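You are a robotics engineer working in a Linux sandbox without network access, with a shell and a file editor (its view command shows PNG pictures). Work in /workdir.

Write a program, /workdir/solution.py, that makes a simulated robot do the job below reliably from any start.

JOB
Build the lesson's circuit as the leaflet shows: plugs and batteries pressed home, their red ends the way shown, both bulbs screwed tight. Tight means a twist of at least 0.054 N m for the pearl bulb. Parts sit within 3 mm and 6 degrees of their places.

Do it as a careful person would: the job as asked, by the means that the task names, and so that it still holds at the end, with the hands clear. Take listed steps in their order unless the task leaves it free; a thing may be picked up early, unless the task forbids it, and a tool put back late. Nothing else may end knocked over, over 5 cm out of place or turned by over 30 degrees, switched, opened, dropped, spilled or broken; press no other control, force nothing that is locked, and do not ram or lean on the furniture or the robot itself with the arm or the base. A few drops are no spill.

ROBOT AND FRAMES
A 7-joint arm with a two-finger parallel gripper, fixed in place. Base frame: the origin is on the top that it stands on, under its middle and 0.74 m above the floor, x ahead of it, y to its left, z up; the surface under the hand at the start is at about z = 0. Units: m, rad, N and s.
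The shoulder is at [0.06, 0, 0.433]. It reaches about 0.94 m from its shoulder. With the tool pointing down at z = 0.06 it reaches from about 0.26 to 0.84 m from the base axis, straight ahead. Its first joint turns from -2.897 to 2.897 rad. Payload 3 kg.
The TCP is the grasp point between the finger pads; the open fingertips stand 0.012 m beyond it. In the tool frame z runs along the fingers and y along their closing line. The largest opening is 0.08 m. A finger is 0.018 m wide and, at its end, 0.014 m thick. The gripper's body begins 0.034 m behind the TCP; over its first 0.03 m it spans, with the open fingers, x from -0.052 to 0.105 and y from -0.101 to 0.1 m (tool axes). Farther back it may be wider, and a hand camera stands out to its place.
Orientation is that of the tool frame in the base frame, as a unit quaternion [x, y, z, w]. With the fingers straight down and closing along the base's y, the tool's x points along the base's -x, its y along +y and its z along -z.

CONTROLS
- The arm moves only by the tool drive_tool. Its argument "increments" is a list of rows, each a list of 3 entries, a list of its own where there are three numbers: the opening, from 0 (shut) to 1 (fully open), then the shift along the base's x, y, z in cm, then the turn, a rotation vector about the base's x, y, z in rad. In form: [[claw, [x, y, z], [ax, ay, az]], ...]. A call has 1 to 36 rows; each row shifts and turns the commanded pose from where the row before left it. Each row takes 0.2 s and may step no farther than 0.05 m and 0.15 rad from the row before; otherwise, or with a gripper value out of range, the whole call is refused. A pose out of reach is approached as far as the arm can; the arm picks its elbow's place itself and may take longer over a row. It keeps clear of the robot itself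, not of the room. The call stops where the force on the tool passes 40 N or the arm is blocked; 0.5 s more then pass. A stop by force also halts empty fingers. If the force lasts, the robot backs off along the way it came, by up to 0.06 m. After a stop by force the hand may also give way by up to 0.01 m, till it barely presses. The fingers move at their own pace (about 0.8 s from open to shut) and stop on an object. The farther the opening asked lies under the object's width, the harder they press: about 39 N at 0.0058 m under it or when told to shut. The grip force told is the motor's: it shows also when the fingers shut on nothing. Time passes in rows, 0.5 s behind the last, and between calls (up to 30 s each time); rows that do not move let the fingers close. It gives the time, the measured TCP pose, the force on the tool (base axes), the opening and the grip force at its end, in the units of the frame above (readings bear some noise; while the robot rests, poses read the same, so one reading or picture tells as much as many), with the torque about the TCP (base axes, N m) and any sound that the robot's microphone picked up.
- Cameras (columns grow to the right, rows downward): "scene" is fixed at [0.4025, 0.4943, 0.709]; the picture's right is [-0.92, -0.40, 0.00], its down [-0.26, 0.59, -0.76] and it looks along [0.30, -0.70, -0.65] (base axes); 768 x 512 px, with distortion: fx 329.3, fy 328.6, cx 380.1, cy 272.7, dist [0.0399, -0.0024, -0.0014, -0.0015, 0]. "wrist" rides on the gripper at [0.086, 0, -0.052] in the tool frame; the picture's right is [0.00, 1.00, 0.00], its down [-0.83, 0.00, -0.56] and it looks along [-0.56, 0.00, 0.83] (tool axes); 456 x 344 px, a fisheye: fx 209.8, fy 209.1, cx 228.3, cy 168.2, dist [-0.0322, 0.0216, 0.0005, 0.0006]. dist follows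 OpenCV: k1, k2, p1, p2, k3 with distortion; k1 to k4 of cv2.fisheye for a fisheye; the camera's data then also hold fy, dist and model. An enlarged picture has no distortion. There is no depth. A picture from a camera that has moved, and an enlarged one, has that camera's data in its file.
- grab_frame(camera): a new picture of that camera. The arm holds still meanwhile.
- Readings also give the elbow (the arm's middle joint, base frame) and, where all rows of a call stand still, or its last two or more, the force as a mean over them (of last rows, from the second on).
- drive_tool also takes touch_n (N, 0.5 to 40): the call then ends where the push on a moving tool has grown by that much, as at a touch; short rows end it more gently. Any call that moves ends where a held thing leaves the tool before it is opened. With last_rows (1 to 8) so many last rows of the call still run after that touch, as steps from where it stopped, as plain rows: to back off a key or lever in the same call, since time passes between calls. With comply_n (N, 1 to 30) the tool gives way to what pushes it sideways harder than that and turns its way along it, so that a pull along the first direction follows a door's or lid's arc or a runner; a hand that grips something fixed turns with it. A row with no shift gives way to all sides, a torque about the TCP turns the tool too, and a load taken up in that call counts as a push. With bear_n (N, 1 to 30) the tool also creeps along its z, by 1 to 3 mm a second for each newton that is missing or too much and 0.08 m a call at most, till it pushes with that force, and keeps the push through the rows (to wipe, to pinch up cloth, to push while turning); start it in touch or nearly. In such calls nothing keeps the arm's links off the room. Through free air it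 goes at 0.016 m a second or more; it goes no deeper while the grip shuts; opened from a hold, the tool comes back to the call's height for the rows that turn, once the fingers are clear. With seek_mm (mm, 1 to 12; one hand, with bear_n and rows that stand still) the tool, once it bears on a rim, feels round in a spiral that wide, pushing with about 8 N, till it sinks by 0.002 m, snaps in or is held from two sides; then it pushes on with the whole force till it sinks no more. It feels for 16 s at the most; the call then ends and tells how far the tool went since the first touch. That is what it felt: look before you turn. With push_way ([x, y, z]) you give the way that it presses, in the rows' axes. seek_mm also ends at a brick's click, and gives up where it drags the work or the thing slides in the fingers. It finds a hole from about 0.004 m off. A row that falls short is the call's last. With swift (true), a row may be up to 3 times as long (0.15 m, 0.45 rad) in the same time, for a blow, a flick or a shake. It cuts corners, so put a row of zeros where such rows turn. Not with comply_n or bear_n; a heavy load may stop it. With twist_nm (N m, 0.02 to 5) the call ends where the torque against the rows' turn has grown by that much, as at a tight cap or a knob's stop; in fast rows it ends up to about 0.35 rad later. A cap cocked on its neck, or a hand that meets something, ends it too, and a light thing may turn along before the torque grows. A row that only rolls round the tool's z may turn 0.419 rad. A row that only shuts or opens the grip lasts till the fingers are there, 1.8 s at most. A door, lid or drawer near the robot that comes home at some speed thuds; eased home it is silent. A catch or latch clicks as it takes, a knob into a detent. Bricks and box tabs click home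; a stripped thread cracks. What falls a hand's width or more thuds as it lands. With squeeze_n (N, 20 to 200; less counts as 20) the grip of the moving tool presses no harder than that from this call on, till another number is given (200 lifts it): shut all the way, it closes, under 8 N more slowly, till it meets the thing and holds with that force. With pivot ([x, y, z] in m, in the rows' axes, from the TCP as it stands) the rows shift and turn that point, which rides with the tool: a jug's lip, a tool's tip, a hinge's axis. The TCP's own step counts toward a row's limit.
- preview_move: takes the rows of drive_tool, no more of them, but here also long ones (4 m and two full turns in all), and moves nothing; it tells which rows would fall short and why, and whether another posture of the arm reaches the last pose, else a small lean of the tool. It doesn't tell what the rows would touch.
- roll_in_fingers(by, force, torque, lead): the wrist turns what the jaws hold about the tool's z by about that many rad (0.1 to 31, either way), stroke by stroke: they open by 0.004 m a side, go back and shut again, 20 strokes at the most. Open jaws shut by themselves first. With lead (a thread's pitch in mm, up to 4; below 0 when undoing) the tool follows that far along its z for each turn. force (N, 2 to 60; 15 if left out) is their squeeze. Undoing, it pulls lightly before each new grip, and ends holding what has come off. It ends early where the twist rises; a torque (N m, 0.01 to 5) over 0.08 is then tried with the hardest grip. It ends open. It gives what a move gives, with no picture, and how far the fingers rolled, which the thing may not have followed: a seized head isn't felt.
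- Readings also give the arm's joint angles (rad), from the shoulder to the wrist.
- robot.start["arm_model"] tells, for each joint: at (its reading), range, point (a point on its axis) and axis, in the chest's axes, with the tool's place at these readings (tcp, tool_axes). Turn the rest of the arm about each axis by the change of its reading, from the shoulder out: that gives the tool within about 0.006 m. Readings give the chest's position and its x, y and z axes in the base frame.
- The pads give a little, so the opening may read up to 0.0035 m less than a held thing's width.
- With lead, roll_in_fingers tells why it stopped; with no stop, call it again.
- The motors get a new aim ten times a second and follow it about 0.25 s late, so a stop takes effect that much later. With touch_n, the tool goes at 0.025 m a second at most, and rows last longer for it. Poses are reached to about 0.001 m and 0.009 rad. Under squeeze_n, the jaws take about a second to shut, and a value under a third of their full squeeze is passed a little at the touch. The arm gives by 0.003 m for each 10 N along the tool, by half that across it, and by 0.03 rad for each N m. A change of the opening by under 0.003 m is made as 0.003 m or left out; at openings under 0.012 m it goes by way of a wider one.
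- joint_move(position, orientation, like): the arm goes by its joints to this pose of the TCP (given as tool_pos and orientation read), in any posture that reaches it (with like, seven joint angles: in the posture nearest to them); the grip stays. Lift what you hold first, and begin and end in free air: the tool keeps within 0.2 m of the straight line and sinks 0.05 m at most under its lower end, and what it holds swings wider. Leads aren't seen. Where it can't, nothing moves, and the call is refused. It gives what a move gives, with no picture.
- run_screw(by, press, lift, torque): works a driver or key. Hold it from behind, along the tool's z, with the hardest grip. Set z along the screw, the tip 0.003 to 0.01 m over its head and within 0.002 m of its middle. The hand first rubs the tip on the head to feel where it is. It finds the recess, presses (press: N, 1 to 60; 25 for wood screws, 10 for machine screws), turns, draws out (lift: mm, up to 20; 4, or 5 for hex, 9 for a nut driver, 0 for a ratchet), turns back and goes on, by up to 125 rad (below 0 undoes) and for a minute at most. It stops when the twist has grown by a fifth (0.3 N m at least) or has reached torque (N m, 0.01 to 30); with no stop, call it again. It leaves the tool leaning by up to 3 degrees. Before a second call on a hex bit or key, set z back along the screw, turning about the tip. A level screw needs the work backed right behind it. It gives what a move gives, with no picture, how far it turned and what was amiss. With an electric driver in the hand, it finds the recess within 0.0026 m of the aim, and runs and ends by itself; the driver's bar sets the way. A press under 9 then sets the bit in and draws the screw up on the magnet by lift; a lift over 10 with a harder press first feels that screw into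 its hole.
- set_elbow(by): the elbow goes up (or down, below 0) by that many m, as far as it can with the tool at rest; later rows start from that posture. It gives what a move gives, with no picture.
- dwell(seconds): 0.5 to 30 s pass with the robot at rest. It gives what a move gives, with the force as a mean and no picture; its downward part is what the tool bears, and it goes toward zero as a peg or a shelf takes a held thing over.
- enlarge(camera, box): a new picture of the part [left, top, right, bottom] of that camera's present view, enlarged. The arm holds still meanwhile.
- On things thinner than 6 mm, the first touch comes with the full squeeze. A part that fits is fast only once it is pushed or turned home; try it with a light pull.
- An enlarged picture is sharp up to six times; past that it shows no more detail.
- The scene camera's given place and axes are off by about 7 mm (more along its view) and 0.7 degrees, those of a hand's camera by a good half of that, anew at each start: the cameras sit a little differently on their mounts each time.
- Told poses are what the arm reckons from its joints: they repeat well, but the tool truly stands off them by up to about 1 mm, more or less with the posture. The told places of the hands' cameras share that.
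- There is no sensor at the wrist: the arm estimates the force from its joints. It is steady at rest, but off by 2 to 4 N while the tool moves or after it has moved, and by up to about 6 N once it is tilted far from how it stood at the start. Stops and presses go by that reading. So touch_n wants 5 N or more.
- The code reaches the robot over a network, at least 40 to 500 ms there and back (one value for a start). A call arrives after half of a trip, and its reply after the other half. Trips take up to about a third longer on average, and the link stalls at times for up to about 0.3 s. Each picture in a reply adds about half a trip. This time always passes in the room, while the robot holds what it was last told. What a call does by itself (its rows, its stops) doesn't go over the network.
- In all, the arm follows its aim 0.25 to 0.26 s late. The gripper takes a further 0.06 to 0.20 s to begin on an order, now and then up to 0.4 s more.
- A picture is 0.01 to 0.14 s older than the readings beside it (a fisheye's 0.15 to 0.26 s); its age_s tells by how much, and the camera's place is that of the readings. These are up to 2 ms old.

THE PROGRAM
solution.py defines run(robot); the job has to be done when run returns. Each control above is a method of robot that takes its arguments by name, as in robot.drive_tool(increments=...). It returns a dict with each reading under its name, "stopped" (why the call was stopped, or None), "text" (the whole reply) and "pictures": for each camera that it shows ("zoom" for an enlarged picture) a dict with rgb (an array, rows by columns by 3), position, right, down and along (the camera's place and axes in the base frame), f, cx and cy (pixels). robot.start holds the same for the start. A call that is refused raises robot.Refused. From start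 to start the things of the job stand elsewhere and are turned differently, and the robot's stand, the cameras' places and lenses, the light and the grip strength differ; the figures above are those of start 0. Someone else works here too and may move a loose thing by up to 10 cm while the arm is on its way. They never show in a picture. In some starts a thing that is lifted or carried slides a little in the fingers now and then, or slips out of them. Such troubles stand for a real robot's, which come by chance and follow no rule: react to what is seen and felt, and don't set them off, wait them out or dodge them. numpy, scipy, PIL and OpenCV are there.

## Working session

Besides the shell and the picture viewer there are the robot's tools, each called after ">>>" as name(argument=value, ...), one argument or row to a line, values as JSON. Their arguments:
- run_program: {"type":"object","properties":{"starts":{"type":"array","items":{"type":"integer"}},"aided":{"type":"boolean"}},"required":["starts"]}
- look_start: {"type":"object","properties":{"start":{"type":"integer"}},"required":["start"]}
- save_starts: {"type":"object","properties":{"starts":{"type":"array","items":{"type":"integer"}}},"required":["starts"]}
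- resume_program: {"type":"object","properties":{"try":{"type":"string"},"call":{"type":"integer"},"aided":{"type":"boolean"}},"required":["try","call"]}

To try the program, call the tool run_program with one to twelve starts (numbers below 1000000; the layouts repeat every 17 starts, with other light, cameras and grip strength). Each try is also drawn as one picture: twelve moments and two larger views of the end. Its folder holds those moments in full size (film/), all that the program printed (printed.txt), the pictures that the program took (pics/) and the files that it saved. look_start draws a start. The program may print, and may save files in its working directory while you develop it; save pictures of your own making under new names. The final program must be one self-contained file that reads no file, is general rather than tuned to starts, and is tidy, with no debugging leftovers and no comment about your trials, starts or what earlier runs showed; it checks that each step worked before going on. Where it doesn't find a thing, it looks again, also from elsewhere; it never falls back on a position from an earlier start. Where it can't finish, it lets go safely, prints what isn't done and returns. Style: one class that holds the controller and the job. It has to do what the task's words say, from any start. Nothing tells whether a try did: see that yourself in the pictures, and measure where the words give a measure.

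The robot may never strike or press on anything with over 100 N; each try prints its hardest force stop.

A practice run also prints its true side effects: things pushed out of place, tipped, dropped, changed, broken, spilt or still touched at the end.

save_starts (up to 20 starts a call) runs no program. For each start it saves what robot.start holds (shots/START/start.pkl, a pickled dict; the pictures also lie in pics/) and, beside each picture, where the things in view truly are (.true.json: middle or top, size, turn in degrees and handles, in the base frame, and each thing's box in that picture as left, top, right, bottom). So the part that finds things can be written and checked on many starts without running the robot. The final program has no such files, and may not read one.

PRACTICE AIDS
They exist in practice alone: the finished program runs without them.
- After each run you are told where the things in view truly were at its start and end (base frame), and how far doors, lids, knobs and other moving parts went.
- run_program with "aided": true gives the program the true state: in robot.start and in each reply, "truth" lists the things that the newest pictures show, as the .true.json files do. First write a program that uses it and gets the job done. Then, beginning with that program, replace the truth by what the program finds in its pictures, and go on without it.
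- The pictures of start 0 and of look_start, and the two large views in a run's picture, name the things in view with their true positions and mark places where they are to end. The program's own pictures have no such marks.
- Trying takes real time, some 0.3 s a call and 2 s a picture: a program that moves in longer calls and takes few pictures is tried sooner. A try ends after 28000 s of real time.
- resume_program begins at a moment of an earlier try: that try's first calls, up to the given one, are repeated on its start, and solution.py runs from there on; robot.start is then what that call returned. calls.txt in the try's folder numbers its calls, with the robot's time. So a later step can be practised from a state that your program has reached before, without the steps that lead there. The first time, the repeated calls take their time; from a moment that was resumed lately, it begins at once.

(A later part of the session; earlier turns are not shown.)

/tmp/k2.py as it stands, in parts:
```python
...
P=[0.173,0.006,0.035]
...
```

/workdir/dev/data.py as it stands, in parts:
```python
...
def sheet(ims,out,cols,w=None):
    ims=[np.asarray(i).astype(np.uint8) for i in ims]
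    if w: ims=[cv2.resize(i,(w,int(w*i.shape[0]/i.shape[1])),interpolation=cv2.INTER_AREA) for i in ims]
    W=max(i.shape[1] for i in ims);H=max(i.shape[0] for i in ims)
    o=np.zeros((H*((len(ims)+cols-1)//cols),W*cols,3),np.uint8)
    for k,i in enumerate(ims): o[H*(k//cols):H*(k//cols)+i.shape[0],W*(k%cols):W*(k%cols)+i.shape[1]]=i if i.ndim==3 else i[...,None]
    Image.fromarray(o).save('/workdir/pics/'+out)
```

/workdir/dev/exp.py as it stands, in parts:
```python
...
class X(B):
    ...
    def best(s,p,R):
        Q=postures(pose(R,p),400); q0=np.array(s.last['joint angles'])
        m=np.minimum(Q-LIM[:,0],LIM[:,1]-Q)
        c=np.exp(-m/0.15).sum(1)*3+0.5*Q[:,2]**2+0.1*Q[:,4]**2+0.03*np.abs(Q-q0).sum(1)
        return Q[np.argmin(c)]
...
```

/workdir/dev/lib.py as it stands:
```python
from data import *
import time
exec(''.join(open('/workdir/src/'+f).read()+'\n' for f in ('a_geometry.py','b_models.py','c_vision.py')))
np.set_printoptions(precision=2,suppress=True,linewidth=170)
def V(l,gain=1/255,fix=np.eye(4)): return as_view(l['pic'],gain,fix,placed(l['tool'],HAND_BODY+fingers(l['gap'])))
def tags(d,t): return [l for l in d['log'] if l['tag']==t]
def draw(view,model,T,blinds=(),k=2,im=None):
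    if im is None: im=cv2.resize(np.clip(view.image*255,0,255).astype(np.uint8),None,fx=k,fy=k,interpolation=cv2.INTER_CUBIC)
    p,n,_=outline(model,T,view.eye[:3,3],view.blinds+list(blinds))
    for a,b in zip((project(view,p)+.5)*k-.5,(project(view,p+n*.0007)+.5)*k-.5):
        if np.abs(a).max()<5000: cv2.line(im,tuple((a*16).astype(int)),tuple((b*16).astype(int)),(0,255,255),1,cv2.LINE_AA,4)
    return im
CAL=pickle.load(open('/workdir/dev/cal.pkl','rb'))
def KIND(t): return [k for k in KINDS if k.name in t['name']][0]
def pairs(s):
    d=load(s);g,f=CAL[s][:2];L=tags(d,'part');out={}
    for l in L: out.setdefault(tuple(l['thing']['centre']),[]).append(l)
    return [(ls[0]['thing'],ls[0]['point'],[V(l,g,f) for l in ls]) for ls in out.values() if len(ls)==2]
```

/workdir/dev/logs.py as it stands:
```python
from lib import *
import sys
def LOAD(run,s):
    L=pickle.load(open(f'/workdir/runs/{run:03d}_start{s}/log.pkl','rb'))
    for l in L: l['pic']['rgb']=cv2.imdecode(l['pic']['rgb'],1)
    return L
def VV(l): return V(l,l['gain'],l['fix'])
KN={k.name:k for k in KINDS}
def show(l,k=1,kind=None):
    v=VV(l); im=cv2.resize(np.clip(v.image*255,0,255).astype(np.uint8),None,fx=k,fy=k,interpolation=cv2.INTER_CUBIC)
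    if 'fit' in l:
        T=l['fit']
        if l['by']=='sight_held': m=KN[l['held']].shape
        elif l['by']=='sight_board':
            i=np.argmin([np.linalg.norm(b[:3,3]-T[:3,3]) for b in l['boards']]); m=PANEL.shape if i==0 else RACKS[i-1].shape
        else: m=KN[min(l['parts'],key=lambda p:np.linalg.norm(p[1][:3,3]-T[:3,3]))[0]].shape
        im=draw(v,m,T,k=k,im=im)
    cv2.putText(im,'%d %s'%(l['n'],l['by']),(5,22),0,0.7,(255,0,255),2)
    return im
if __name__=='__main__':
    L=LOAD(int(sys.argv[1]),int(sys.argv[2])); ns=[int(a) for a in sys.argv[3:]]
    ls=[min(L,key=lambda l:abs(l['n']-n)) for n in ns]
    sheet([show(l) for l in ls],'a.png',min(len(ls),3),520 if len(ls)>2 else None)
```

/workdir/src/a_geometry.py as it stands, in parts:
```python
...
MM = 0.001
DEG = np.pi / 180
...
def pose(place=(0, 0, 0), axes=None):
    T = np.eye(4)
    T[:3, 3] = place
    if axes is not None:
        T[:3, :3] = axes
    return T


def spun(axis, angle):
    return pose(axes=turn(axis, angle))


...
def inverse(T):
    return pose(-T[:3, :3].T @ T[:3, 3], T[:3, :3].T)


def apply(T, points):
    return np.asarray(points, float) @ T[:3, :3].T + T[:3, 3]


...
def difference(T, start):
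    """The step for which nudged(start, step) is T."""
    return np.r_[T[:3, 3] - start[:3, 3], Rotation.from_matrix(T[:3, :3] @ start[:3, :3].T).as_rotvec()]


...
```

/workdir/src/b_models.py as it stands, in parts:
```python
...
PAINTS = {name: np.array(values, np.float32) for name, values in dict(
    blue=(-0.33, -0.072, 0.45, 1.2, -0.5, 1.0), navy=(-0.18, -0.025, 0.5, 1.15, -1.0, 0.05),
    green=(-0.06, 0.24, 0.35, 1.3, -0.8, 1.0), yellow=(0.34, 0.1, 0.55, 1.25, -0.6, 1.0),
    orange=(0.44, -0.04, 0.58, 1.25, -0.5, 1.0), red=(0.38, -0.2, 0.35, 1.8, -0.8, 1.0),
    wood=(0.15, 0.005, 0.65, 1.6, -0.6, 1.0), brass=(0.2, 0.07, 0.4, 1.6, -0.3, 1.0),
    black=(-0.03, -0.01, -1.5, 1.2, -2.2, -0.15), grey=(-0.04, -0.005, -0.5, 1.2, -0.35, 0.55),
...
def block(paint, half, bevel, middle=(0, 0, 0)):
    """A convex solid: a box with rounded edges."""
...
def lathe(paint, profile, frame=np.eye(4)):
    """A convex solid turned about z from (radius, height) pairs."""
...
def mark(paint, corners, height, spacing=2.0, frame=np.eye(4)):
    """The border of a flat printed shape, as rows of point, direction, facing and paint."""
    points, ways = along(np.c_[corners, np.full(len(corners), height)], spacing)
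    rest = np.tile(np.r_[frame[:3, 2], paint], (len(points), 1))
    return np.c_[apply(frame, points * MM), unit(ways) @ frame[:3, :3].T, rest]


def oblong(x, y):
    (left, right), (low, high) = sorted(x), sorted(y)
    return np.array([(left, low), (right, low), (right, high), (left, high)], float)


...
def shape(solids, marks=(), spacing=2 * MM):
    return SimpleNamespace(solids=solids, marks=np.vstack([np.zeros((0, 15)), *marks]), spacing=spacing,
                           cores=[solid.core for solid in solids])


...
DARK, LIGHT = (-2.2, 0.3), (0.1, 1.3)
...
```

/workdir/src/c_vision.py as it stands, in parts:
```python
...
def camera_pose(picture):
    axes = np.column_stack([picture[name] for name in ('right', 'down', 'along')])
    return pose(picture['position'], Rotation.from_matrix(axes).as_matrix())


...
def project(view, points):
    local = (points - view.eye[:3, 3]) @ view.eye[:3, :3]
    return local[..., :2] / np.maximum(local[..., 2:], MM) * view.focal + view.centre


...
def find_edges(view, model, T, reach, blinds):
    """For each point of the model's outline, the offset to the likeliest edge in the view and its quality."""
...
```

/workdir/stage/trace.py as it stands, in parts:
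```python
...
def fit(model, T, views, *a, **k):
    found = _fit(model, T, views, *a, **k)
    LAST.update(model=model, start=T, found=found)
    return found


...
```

View /workdir/pics/a.png

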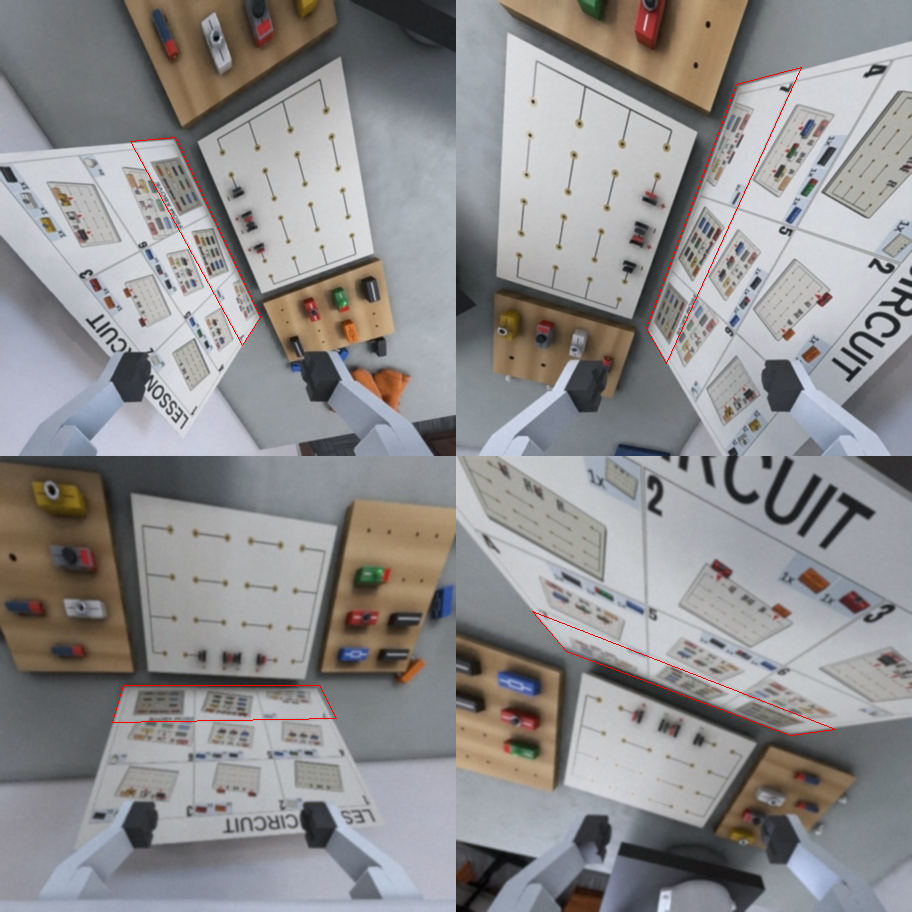

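```bash
cd /workdir && awk '/^\[3(1|2|3)[0-9] /' runs/016_start1/printed.txt | cut -c1-150; echo ...; sed -n '/^\[837 /,/^\[1520 /p' runs/016_start1/printed.txt | grep -v "inspect.*\[\]$" | cut -c1-140
```

```text
[317 575s]    confirm agree 0.80 n 191 moved [ 1.3 -0.3 -0.1 -0.1 -4.3  1.7]
[319 579s]    lower left 0.1 F [-1.2 -2.3  0.3]
[323 584s]    held agree 0.79 gap 53.1 change [-0.9 -0.6  1.1 -0.6 62.6 -0.8]
[323 584s] PUT entry v3 at [412.6  87.   57.2] arm 0.3
[328 590s]    held agree 0.84 gap 53.1 change [-0.3  0.1 -0.1 -3.3 -9.7 -0.5]
[329 590s]    board agree 0.86 n 230 moved [ 0.4 -0.  -0.4  1.1  0.3  0.1]
[331 594s]    lower left 2.3 F [-1.3 -0.5  6.9]
[333 598s] PRESS fuse
[337 602s]    confirm agree 0.30 n 191 moved [-0.1  0.6 -0.   0.2  0.2 -4. ]
...
[837 1448s] PICK bulb w17 ^1 at [ 380.8 -223.7   16.2] arm 0.3 
[842 1475s]    confirm agree 0.62 n 91 moved [-0.1  0.7  0.   0.   0.  -8.1]
[845 1480s]    lower left -0.2 F [-1.3 -2.3  1.9]
[849 1486s]    held agree 0.27 gap 14.9 change [ -3.2  -0.3   1.4  21.   69.  -19.7]
[849 1486s] PUT patch v3 at [292.  545.4  40.6] arm 0.4
[858 1521s]    lower left -0.6 F [-0.4 -1.9  1.6]
[867 1534s] inspect [-344.4  -59.2] [('bulb', [295.6, 546.5, 30.0], [-0.98, -0.09, 0.19])]
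[867 1534s] PICK bulb w17 v29 at [296.  545.7  39.7] arm 0.2 
[872 1548s]    confirm agree 0.64 n 74 moved [-0.2 -0.2  0.  -0.3  0.2  9.5]
[874 1552s]    lower left -0.1 F [-0.2 -2.1  1.7]
[878 1557s]    held agree 0.63 gap 14.9 change [  0.9   0.3   0.2 -52.4 -17.4 -49.2]
[878 1557s] PUT entry ^50 at [370.5 202.9  71.5] arm 0.7
[884 1568s]    held agree 0.50 gap 14.9 change [  -5.1    0.1    6.6  -20.6 -448.1   22.2]
[885 1568s]    board agree 0.78 n 132 moved [-0.3 -0.1 -0.  -0.5 -0.2  1.2]
Trying again: the bulb has shifted in the fingers.
[885 1568s] PUT patch v3 at [226.9 444.9  46.3] arm 0.2
[891 1597s]    lower left 0.0 F [-0.1 -1.4  3. ]
[900 1609s] inspect [-240.2 -119.9] [('bulb', [221.0, 445.9, 29.9], [-0.97, -0.13, 0.19])]
[900 1609s] PICK bulb w17 v34 at [220.9 446.6  39.6] arm 0.8 
[908 1627s]    confirm agree 0.72 n 71 moved [ 0.1  0.  -0.   0.3  0.1  4.9]
[910 1631s]    lower left -0.6 F [-1.8 -1.8  1.6]
[914 1636s]    held agree 0.51 gap 14.9 change [   0.7   -0.1    0.5  -76.8 -411.4   56.8]
[914 1636s] PUT patch v11 at [289.3 544.3  40.8] arm 0.0
[919 1662s]    lower left 3.5 F [ 1.5 -0.7  4.4]
[927 1672s] inspect [-346.2  -58.8] [('bulb', [294.0, 545.3, 29.9], [-0.98, -0.01, 0.19])]
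[927 1672s] PICK bulb w17 v38 at [294.9 546.3  39.5] arm 0.1 
[931 1683s]    confirm agree 0.64 n 67 moved [-0.4 -0.2  0.   0.1 -0.1 -8. ]
[933 1688s]    lower left 0.1 F [ 1.4 -2.   0. ]
[937 1693s]    held agree 0.68 gap 14.9 change [-0.7  0.6  1.2 36.8 80.5 40. ]
[937 1693s] PUT entry ^35 at [355.9 203.7  76.2] arm 0.7
[945 1707s]    held agree 0.63 gap 14.9 change [  0.8  -0.   -0.1  55.7   5.8 -34.9]
[946 1707s]    board agree 0.77 n 192 moved [ 0.9 -0.3 -0.1 -0.4 -0.3  0.1]
[948 1710s]    lower left 0.2 F [-0.3 -1.9 -0.1]
[950 1712s] SCREW
[956 1722s]    confirm agree 0.65 n 65 moved [-0.5  0.8  0.  -0.4 -0.5  3.5]
[958 1725s]    lower left -0.4 F [-0.4 -2.1  0.4]
[959 1790s]       roll_in_fingers z 68.4 F [-0.2 -0.4  0.5] gap 25.0 the twist at the wrist rose to the torque asked for  14.94
[960 1801s]       roll_in_fingers z 68.3 F [ 0.4 -2.4  0. ] gap 25.0 the twist at the wrist rose to the torque asked for  0.035
Trying again: the bulb cannot be gripped.
[978 1832s] inspect [110.5 140.7] [('bulb', [487.5, 69.4, 8.2], [-0.98, 0.0, 0.19])]
Trying again: the bulb cannot be gripped.
[1171 2200s] inspect [210.1 136.3] [('bulb', [486.9, -4.8, 8.3], [-0.98, 0.0, 0.19])]
Trying again: the bulb cannot be gripped.
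[1459 2764s] inspect [418. -10.] [('bulb', [278.1, -233.1, 7.9], [-0.97, 0.13, 0.19])]
[1459 2764s] PICK bulb w17 v19 at [ 280.  -233.6   17.4] arm 0.8 
[1464 2777s]    confirm agree 0.79 n 80 moved [-0.3 -0.2  0.   0.   0.   4.8]
[1466 2781s]    lower left 0.6 F [-2.1 -1.7  0.9]
[1470 2787s]    held agree 0.73 gap 14.7 change [ -1.3  -0.5   0.8  44.9 -98.9 -29.2]
[1470 2787s] PUT patch v13 at [292.  544.8  41.6] arm 0.2
[1477 2820s]    lower left 0.8 F [-2.2 -0.6  3. ]
[1486 2832s] inspect [-344.8  -60.6] [('bulb', [294.1, 545.5, 29.8], [-0.98, 0.06, 0.19])]
[1486 2832s] PICK bulb w17 v34 at [294.9 545.4  39.4] arm 0.1 
[1491 2845s]    confirm agree 0.64 n 72 moved [-0.5 -0.   0.  -0.  -0.  12.1]
[1493 2849s]    lower left 0.6 F [-1.4 -2.8  1.1]
[1497 2854s]    held agree 0.68 gap 14.7 change [ -1.7   0.5   1.9  37.4 166.8   2.9]
[1497 2854s] PUT entry ^35 at [364.1 102.   77.4] arm 0.3
[1505 2869s]    held agree 0.63 gap 14.7 change [ -1.   -0.5   0.1  50.8  16.4 -28.5]
[1506 2869s]    board agree 0.87 n 207 moved [-0.6  0.5 -0.1  0.2  0.3  1.4]
[1508 2872s]    lower left -0.1 F [ 0.8 -2.5  1.1]
[1510 2875s] SCREW
[1515 2882s]    confirm agree 0.62 n 64 moved [ 0.3 -0.1  0.   0.5 -0.4  5.8]
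[1517 2886s]    lower left 0.6 F [ 0.5 -3.6  1.2]
[1518 2961s]       roll_in_fingers z 70.4 F [-3.9 -1.7 -0.9] gap 24.8 the twist at the wrist rose to the torque asked for  15.097
[1519 2973s]       roll_in_fingers z 70.4 F [-1.7 -1.9 -1. ] gap 24.8 the twist at the wrist rose to the torque asked for  0.035
[1520 2975s] PICK battery w14 v10 at [410.6 -95.8  37.5] arm 0.4 
```

```bash
cd /workdir/dev && python - <<'E'
from logs import *
L=LOAD(16,1)
ims=[]
for n in (849,878,884,914,937,945,1470,1497,1505):
    l=min(L,key=lambda l:abs(l['n']-n)); im=show(l,2)
    c=(project(VV(l),l['fit'][:3,3])*2).astype(int); h=210
    c=np.clip(c,h,im.shape[0]-h); im=im[c[1]-h:c[1]+h,c[0]-h:c[0]+h].copy(); cv2.putText(im,str(l['n']),(5,22),0,0.7,(255,0,255),2); ims.append(im)
sheet(ims,'a.png',3)
E
```

```text
(no output)
```

View /workdir/pics/a.png

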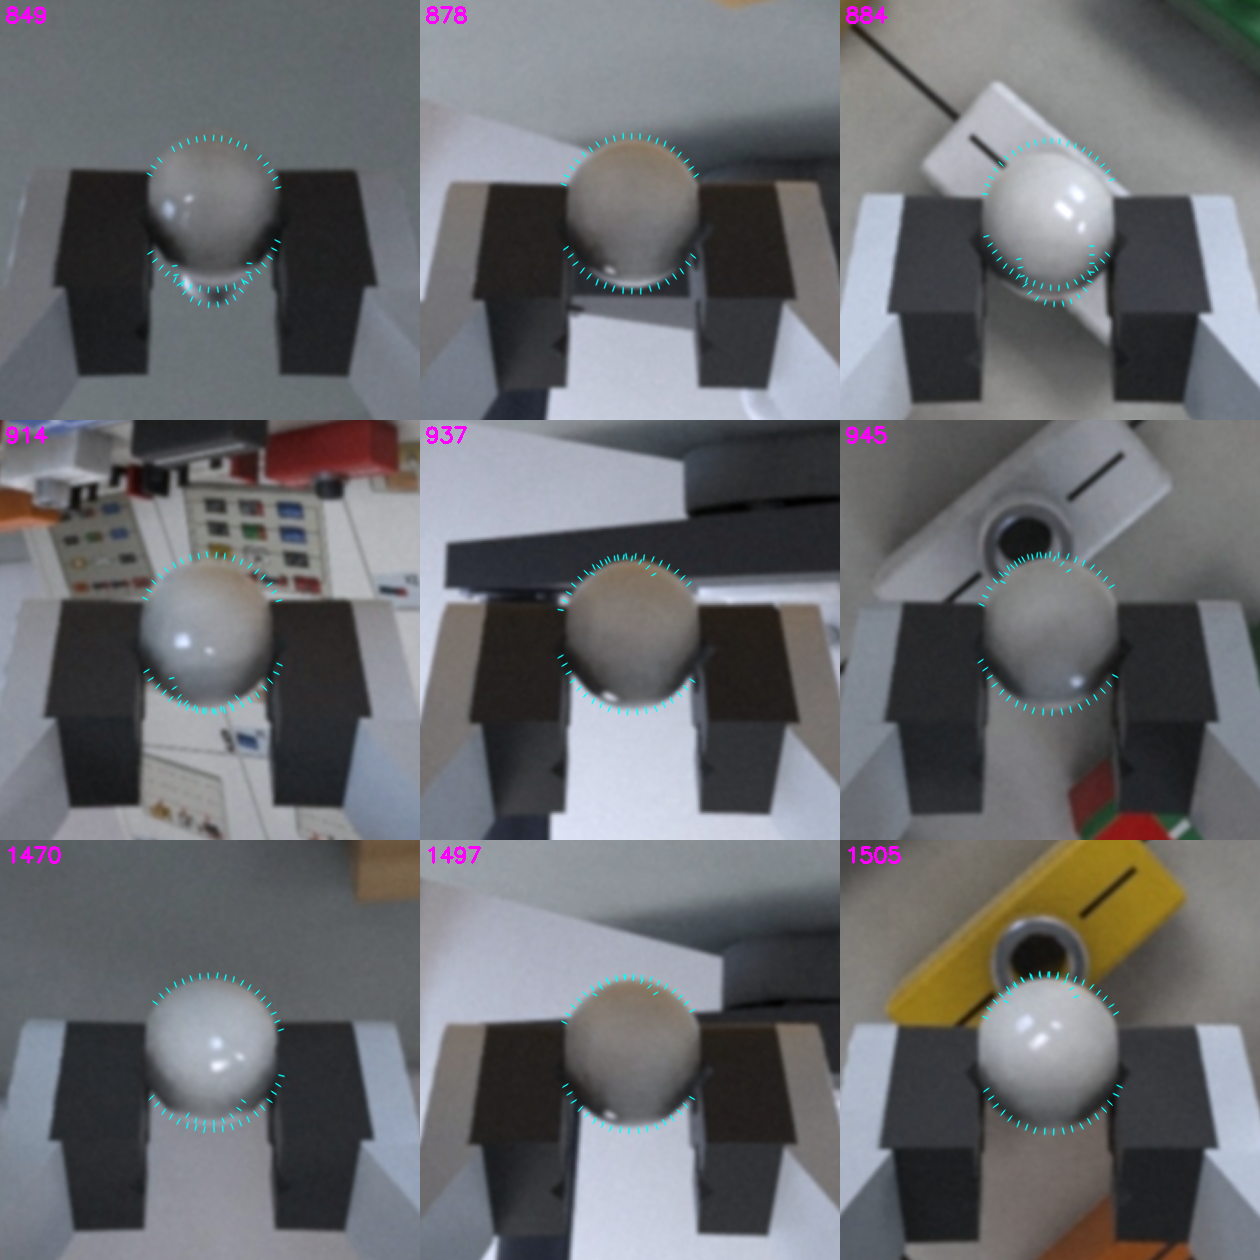

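```bash
cd /workdir/dev && python - <<'E'
from logs import *
L=LOAD(16,1)
l=[l for l in L if l['by']=='sight_held'][0]
for t in l['truth']: print(t)
print(inverse(l['tool'])@camera_pose(l['pic']), l['fix'])
E
ls /workdir/runs/016_start1/pics | head -5; cat /workdir/runs/016_start1/calls.txt | sed -n 245,256p | cut -c1-200
```

```text
{'name': 'circuit panel', 'centre': [0.334, 0.199, 0.021], 'size': [0.32, 0.24, 0.042], 'yaw': -93.0, 'tilt': 0, 'foot_top_z': [0.0, 0.042]}
{'name': 'push switch plug', 'centre': [0.351, 0.443, 0.12], 'size': [0.054, 0.022, 0.044], 'yaw': -90.0, 'tilt': 0, 'foot_top_z': [0.098, 0.142]}
{'name': 'fuse plug', 'centre': [0.445, 0.606, 0.011], 'size': [0.054, 0.022, 0.035], 'yaw': 143.0, 'tilt': 90, 'foot_top_z': [0.0, 0.022]}
{'name': 'link plug', 'centre': [0.202, 0.643, 0.011], 'size': [0.054, 0.022, 0.035], 'yaw': -74.0, 'tilt': 90, 'foot_top_z': [0.0, 0.022]}
{'name': 'white lamp plug', 'centre': [0.348, -0.049, 0.03], 'size': [0.054, 0.022, 0.045], 'yaw': -91.0, 'tilt': 0, 'foot_top_z': [0.007, 0.052]}
{'name': 'yellow lamp plug', 'centre': [0.221, -0.048, 0.03], 'size': [0.054, 0.022, 0.045], 'yaw': -91.0, 'tilt': 0, 'foot_top_z': [0.007, 0.052]}
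{'name': 'resistor plug', 'centre': [0.314, 0.635, 0.011], 'size': [0.054, 0.022, 0.035], 'yaw': 23.0, 'tilt': 90, 'foot_top_z': [0.0, 0.022]}
{'name': 'diode plug', 'centre': [0.286, 0.444, 0.03], 'size': [0.054, 0.022, 0.046], 'yaw': -90.0, 'tilt': 0, 'foot_top_z': [0.007, 0.053]}
{'name': 'link plug', 'centre': [0.35, 0.536, 0.025], 'size': [0.054, 0.022, 0.035], 'yaw': -90.0, 'tilt': 0, 'foot_top_z': [0.007, 0.042]}
{'name': 'resistor plug', 'centre': [0.413, 0.444, 0.025], 'size': [0.054, 0.022, 0.035], 'yaw': -90.0, 'tilt': 0, 'foot_top_z': [0.007, 0.042]}
{'name': 'buzzer plug', 'centre': [0.284, -0.049, 0.028], 'size': [0.054, 0.022, 0.042], 'yaw': -91.0, 'tilt': 0, 'foot_top_z': [0.007, 0.049]}
{'name': 'link plug', 'centre': [0.413, 0.536, 0.025], 'size': [0.054, 0.022, 0.035], 'yaw': -90.0, 'tilt': 0, 'foot_top_z': [0.007, 0.042]}
{'name': 'pearl bulb', 'centre': [0.283, -0.234, 0.007], 'size': [0.017, 0.017, 0.028], 'yaw': -84.0, 'tilt': 79, 'foot_top_z': [-0.007, 0.021]}
{'name': 'pearl bulb', 'centre': [0.381, -0.224, 0.007], 'size': [0.017, 0.017, 0.028], 'yaw': 166.0, 'tilt': 79, 'foot_top_z': [-0.005, 0.019]}
{'name': 'battery', 'centre': [0.347, -0.141, 0.029], 'size': [0.05, 0.014, 0.014], 'yaw': -91.0, 'tilt': 0, 'foot_top_z': [0.022, 0.037]}
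{'name': 'battery', 'centre': [0.411, -0.096, 0.029], 'size': [0.05, 0.014, 0.014], 'yaw': -91.0, 'tilt': 0, 'foot_top_z': [0.022, 0.037]}
[[ 0.   -0.83 -0.56  0.09]
 [ 1.   -0.    0.   -0.  ]
 [-0.   -0.56  0.83 -0.05]
 [ 0.    0.    0.    1.  ]] [[ 1.    0.    0.   -0.  ]
 [-0.    1.   -0.    0.  ]
 [-0.    0.    1.   -0.01]
 [ 0.    0.    0.    1.  ]]
000_scene.json
000_scene.png
000_wrist.json
000_wrist.png
004_zoom.json
245 459.6 s enlarge
246 461.1 s joint_move
247 462.7 s drive_tool
248 463.9 s dwell
249 464.1 s enlarge
250 464.4 s enlarge
251 465.6 s drive_tool
252 467.1 s drive_tool
253 468.6 s drive_tool
254 470.7 s drive_tool
255 472.0 s drive_tool
256 473.0 s joint_move
```

```bash
cd /workdir/dev && cat > t21.py <<'E'
from logs import *
def centre(kind,T):
    p=np.vstack([s.points for s in kind.shape.solids]); return apply(T,(p.min(0)+p.max(0))/2)
for s in map(int,sys.argv[2:]):
    L=LOAD(int(sys.argv[1]),s); H=[];P=[];B=[]
    for k,l in enumerate(L):
        if l['by']=='sight_held' and l['held'] not in('bulb',):
            kind=KN[l['held']]; c=centre(kind,l['fit']); c0=centre(kind,l['tool']@l['in_hand'])
            t=min(l['truth'],key=lambda t:np.linalg.norm(t['centre']-c)); R=l['tool'][:3,:3]
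            e=(c-t['centre'])*1000; first=L[k-1]['by']=='confirm'
            H.append(e@R)
            if first: P.append((c0-t['centre'])*1000@R)
            if L[k+1]['by']=='sight_board':
                b=L[k+1]; tb=min(b['truth'],key=lambda t:np.linalg.norm(t['centre'][:2]-b['fit'][:2,3]))
                eb=np.r_[(b['fit'][:2,3]-tb['centre'][:2])*1000,b['fit'][2,3]*1000]
                print(l['n'],l['held'].ljust(12),'held err tool',e@R,'board err tool',eb@R,'diff base',(e-eb),'tool',(e-eb)@R); B.append(eb@R)
    print('held mean',np.mean(H,0),'sd',np.std(H,0),' prior',np.mean(P,0),np.std(P,0),' board',np.mean(B,0),np.std(B,0), 'fix',difference(L[-1]['fix'],np.eye(4))*1000)
E
python t21.py 16 0 1
```

```text
248 push switch  held err tool [-0.69 -0.24  2.13] board err tool [ 0.85 -1.05  0.5 ] diff base [ 0.55  1.65 -1.63] tool [-1.55  0.82  1.63]
255 push switch  held err tool [-0.14 -0.93  1.13] board err tool [ 0.84 -1.24  0.18] diff base [ 0.5   0.89 -0.95] tool [-0.98  0.31  0.95]
281 fuse         held err tool [-0.18 -0.38  1.21] board err tool [ 1.06 -0.21  0.46] diff base [ 1.03  0.73 -0.74] tool [-1.24 -0.18  0.75]
311 link         held err tool [-0.17  0.29  1.21] board err tool [0.2 0.2 0.3] diff base [-0.36  0.25 -0.89] tool [-0.37  0.09  0.91]
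338 yellow lamp  held err tool [-1.48 -0.5   1.64] board err tool [-0.16 -0.4   0.54] diff base [ 0.65 -0.84 -1.36] tool [-1.33 -0.1   1.1 ]
345 yellow lamp  held err tool [-1.55 -0.59  1.23] board err tool [-0.04 -0.63  0.62] diff base [ 0.93 -0.93 -0.94] tool [-1.5   0.04  0.61]
411 white lamp   held err tool [-0.64  0.54  1.22] board err tool [0.27 0.22 0.62] diff base [-0.87  0.45 -0.58] tool [-0.91  0.32  0.6 ]
439 resistor     held err tool [-1.14 -0.47  1.97] board err tool [-0.34  0.    0.47] diff base [ 0.78 -1.51 -0.5 ] tool [-0.8  -0.47  1.51]
473 diode        held err tool [-1.36 -0.98  0.94] board err tool [-0.26 -0.34  0.29] diff base [ 0.3  -1.25 -0.62] tool [-1.1  -0.64  0.64]
499 link         held err tool [-0.93 -1.14  1.2 ] board err tool [ 0.04 -0.5   0.41] diff base [ 0.26 -1.2  -0.68] tool [-0.97 -0.64  0.79]
555 resistor     held err tool [-0.14  0.19  1.37] board err tool [ 0.02 -0.17  0.61] diff base [ 0.11 -0.64 -0.56] tool [-0.16  0.37  0.76]
562 resistor     held err tool [-1.34  0.04  1.56] board err tool [ 0.02 -0.06  0.77] diff base [-0.13  0.01 -1.57] tool [-1.36  0.09  0.79]
592 buzzer       held err tool [-1.07  0.38  1.29] board err tool [-0.13  0.21  0.41] diff base [-0.73  0.52 -0.95] tool [-0.94  0.17  0.88]
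642 link         held err tool [-2.18 -0.73  1.71] board err tool [ 0.   -0.51  0.6 ] diff base [ 0.31 -0.63 -2.35] tool [-2.18 -0.22  1.11]
2549 battery      held err tool [ 1.43 -0.53  1.  ] board err tool [ 0.07 -0.35  0.36] diff base [-0.85 -1.05 -0.67] tool [ 1.35 -0.18  0.64]
2573 battery      held err tool [-1.38  0.23  0.11] board err tool [-0.37  0.2   0.31] diff base [-0.7  -0.71  0.23] tool [-1.01  0.03 -0.2 ]
held mean [-0.84 -0.25  1.31] sd [0.96 0.58 0.57]  prior [0.01 0.02 0.73] [0.81 0.41 0.79]  board [ 0.13 -0.29  0.47] [0.42 0.42 0.15] fix [ 0.02 -1.29 -2.47 -0.05  1.24  1.79]
249 push switch  held err tool [-1.56 -0.99  1.74] board err tool [ 0.21 -0.38  0.42] diff base [ 1.8  -0.71 -1.23] tool [-1.77 -0.62  1.32]
304 fuse         held err tool [-1.32  0.79  1.95] board err tool [ 23.65 -45.5  -21.91] diff base [-34.54 -46.27  -0.48] tool [-24.96  46.28  23.86]
328 fuse         held err tool [-0.86 -0.31  1.28] board err tool [-0.19 -0.4   0.45] diff base [ 0.72  0.05 -0.79] tool [-0.67  0.09  0.83]
480 fuse         held err tool [-1.44  0.73  0.89] board err tool [0.06 0.39 0.47] diff base [-1.55 -0.24 -0.33] tool [-1.51  0.34  0.42]
516 link         held err tool [-1.29  0.5   1.83] board err tool [-0.27  0.14  0.42] diff base [-1.12 -0.3  -1.35] tool [-1.02  0.36  1.41]
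524 link         held err tool [-1.94  0.96  2.  ] board err tool [-0.14  0.39  0.48] diff base [-1.9  -0.46 -1.44] tool [-1.81  0.57  1.52]
551 yellow lamp  held err tool [-1.82  0.65  2.09] board err tool [-0.    0.62  0.54] diff base [-1.85  0.08 -1.51] tool [-1.82  0.03  1.55]
595 white lamp   held err tool [-0.84 -0.74  0.68] board err tool [ 0.07 -0.53  0.24] diff base [ 0.9  -0.27 -0.41] tool [-0.9  -0.22  0.44]
621 resistor     held err tool [-1.81  0.53  2.3 ] board err tool [-0.51  0.14  0.39] diff base [-1.39 -0.32 -1.86] tool [-1.3   0.4   1.91]
646 diode        held err tool [-1.23  0.55  1.1 ] board err tool [-0.45  0.57  0.51] diff base [-0.78  0.06 -0.59] tool [-0.78 -0.02  0.59]
670 link         held err tool [-0.97  0.21  1.42] board err tool [ 0.13 -0.88  0.56] diff base [ 1.21  1.01 -0.8 ] tool [-1.1   1.08  0.86]
721 resistor     held err tool [-1.53  0.55  2.04] board err tool [-25.24 -44.97  23.59] diff base [ 31.83 -45.66  -0.26] tool [ 23.71  45.52 -21.55]
747 resistor     held err tool [-1.13  0.6   2.21] board err tool [-0.54  0.3   0.46] diff base [-0.69 -0.27 -1.73] tool [-0.6   0.3   1.76]
770 buzzer       held err tool [-1.03  0.08  0.86] board err tool [-0.6   0.58  0.29] diff base [-0.41  0.52 -0.56] tool [-0.42 -0.5   0.57]
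821 link         held err tool [-1.24 -0.69  2.21] board err tool [ 0.09 -0.48  0.66] diff base [-0.16 -0.18 -2.04] tool [-1.33 -0.2   1.55]
1535 battery      held err tool [-0.57 -0.31 -0.35] board err tool [-0.5   0.05  0.49] diff base [-0.47  0.11  0.78] tool [-0.08 -0.36 -0.83]
1559 battery      held err tool [-0.41 -0.69 -0.06] board err tool [-0.15  0.02  0.37] diff base [-0.75 -0.2   0.39] tool [-0.26 -0.71 -0.43]
held mean [-1.03  0.14  1.43] sd [0.5  0.6  0.66]  prior [-0.09  0.17  0.79] [0.66 0.33 0.42]  board [-0.26 -5.29  0.5 ] [ 8.39 14.59  7.8 ] fix [-1.34  0.01 -7.96  4.09  3.66 -1.46]
```

```bash
cd /workdir/dev && python - <<'E'
from logs import *
L=LOAD(16,1)
ims=[]
for n in (551,621,646,821):
    l=min(L,key=lambda l:abs(l['n']-n)); im=show(l,2)
    ims.append(im[120:760])
sheet(ims,'a.png',2)
E
```

```text
(no output)
```

View /workdir/pics/a.png

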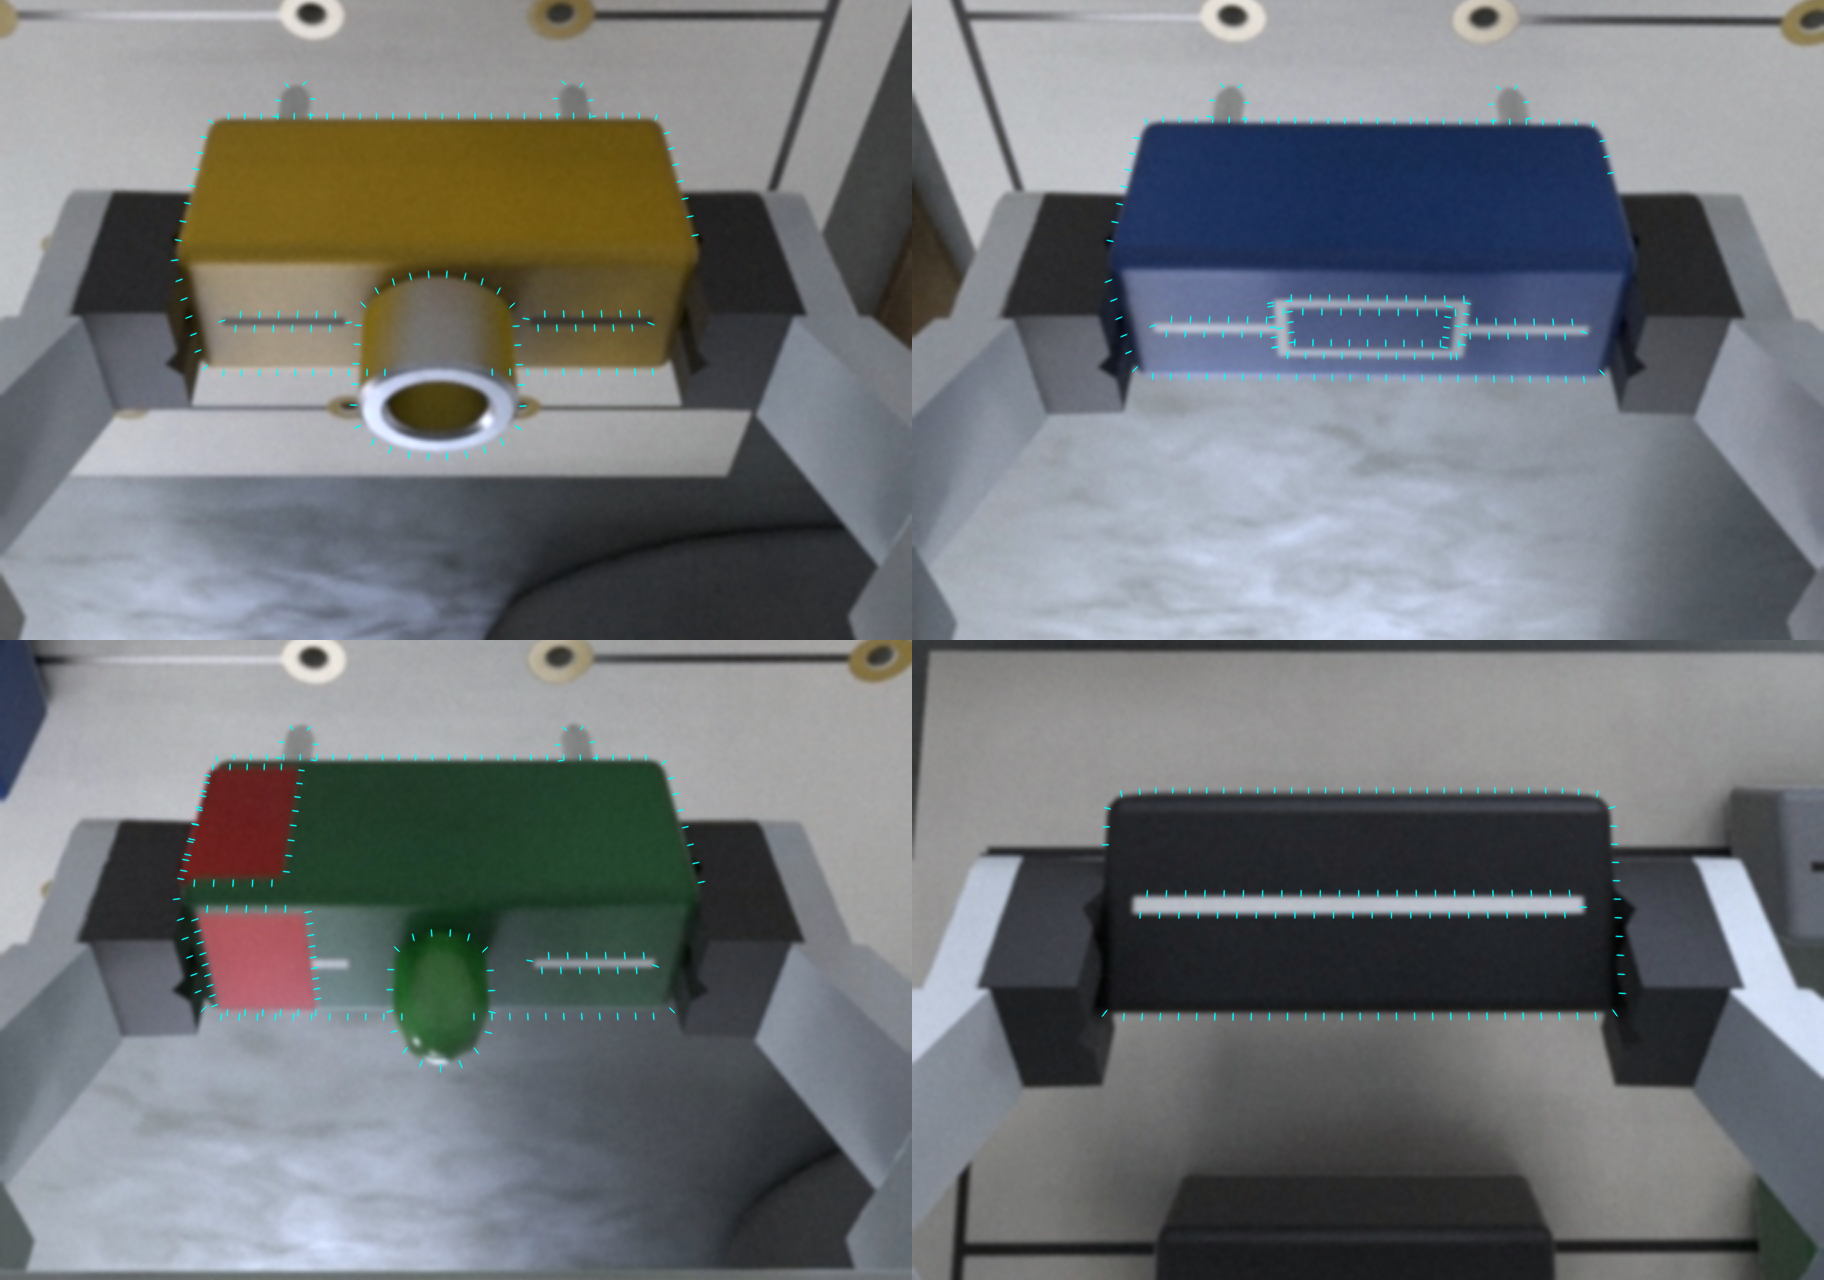

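```bash
cd /workdir/dev && cat > t22.py <<'E'
from logs import *
from multiprocessing import Pool
def centre(kind,T):
    p=np.vstack([s.points for s in kind.shape.solids]); return apply(T,(p.min(0)+p.max(0))/2)
D=[]
for s in (0,1):
    for l in LOAD(16,s):
        if l['by']=='sight_held' and l['held'] not in('bulb','battery'): D.append((l,VV(l)))
P0=dict(bevel=1.5,hy=11,hz=10,end=23,inner=10,w=0.7,h=10,fx=10,fy=5,fw=1.2,pin=2,sr=8.2,sh=20,r0=-25,r1=-14,ry=9,s0=-26.5,s1=-16.5,sz=7.5,sh2=11,br=9,bh=17,dr=5,dh=20)
def model(name,p):
    k=KN[name];paint=[n for n in PAINTS if PAINTS[n] is k.paint][0]
    ink=LIGHT if name in('link','resistor','push switch','diode') else DARK
    w=p['w'];leads=[((-p['end'],-p['inner']),(-w,w)),((p['inner'],p['end']),(-w,w))];line=[((-p['end'],p['end']),(-w,w))]
    a,b,c=p['fx'],p['fy'],p['fw'];frame=[((-a,a),(b-c,b)),((-a,a),(-b,c-b)),((-a,c-a),(-b,b)),((a-c,a),(-b,b))]
    lines={'link':line,'fuse':line+frame,'resistor':leads+frame,'diode':leads[1:],'buzzer':leads[1:]}.get(name,leads)
    knob=k.shape.solids[3:]
    if 'lamp' in name: knob=[lathe('steel',[(p['sr'],10),(p['sr'],p['sh'])])]
    if name=='buzzer': knob=[lathe('black',[(p['br'],10),(p['br'],p['bh']-1),(p['br']-.7,p['bh'])])]
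    if name=='diode': r,h=p['dr'],p['dh'];knob=[lathe('green',[(r,10),(r,h-5),(.88*r,h-2.4),(.52*r,h-.6),(0,h)])]
    body=block(paint,(27,p['hy'],p['hz']),p['bevel'])
    pins=[lathe('steel',[(0.8,-25),(p['pin'],-23),(p['pin'],-10)],pose((x*MM,0,0))) for x in(-19,19)]
    bi=np.r_[PAINTS[paint][:2],-0.5,1.2,ink];marks=[mark(bi,oblong(x,y),p['h'],1.0) for x,y in lines]
    if name in('diode','buzzer'):
        marks.append(mark(PAINTS['red'],oblong((p['r0'],p['r1']),(-p['ry'],p['ry'])),p['h']))
        marks+=[mark(PAINTS['red'],oblong((p['s0'],p['s1']),(-p['sz'],p['sz'])),p['sh2'],frame=spun(X,a*DEG)) for a in(-90,90)]
    return shape([body,*pins,*knob],marks,1.5*MM)
def ev(p):
    M={n:model(n,p) for n in set(l['held'] for l,_ in D)};sc=[];E=[]
    for l,v in D:
        R=l['tool'][:3,:3];T,_=fit(M[l['held']],l['fit'],[v],(.8,.5,.4),(4*MM,.7*MM,4*MM,.02,.3,.02),R)
        _,_,off,q,_=find_edges(v,M[l['held']],T,.4*MM,[])
        sc.append(np.mean(q*np.exp(-.5*(off/.00015)**2)))
        c=centre(KN[l['held']],T);t=min(l['truth'],key=lambda t:np.linalg.norm(t['centre']-c));E.append((c-t['centre'])*1000@R)
    return np.mean(sc),np.mean(E,0),np.std(E,0)
p=dict(P0);best=ev(p);print(best)
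with Pool(2) as pool:
  for step in (.4,.2,.1):
    for k in P0:
        if k in('hy','hz'): continue
        while True:
            c=[{**p,k:p[k]+d} for d in(-step,step)];r=pool.map(ev,c);i=int(r[1][0]>r[0][0])
            if r[i][0]>best[0]+2e-4: p,best=c[i],r[i]
            else: break
    print(step,best,{k:round(v,2) for k,v in p.items() if abs(v-P0[k])>.01},flush=True)
E
OMP_NUM_THREADS=1 python t22.py
```

```text
(np.float64(0.6376495317713665), array([-1.01, -0.02,  1.47]), array([0.71, 0.69, 0.44]))
0.4 (np.float64(0.6984906230137417), array([-0.73, -0.02,  1.32]), array([0.64, 0.69, 0.37])) {'bevel': 1.9, 'h': 10.4, 'sr': 7.8, 's0': -26.9, 'br': 8.6}
0.2 (np.float64(0.7107227120410534), array([-0.46, -0.02,  1.13]), array([0.65, 0.7 , 0.38])) {'bevel': 2.1, 'h': 10.4, 'sr': 7.4, 'sh': 20.2, 'r1': -13.8, 's0': -26.9, 'sh2': 10.8, 'br': 8.4, 'bh': 17.2}
0.1 (np.float64(0.7325423411582946), array([-0.47, -0.02,  1.15]), array([0.66, 0.7 , 0.38])) {'bevel': 2.1, 'w': 0.8, 'h': 10.4, 'fy': 5.1, 'fw': 1.3, 'sr': 7.3, 'sh': 20.2, 'r1': -13.9, 's0': -27.0, 'sh2': 10.8, 'br': 8.4, 'bh': 17.3}
```

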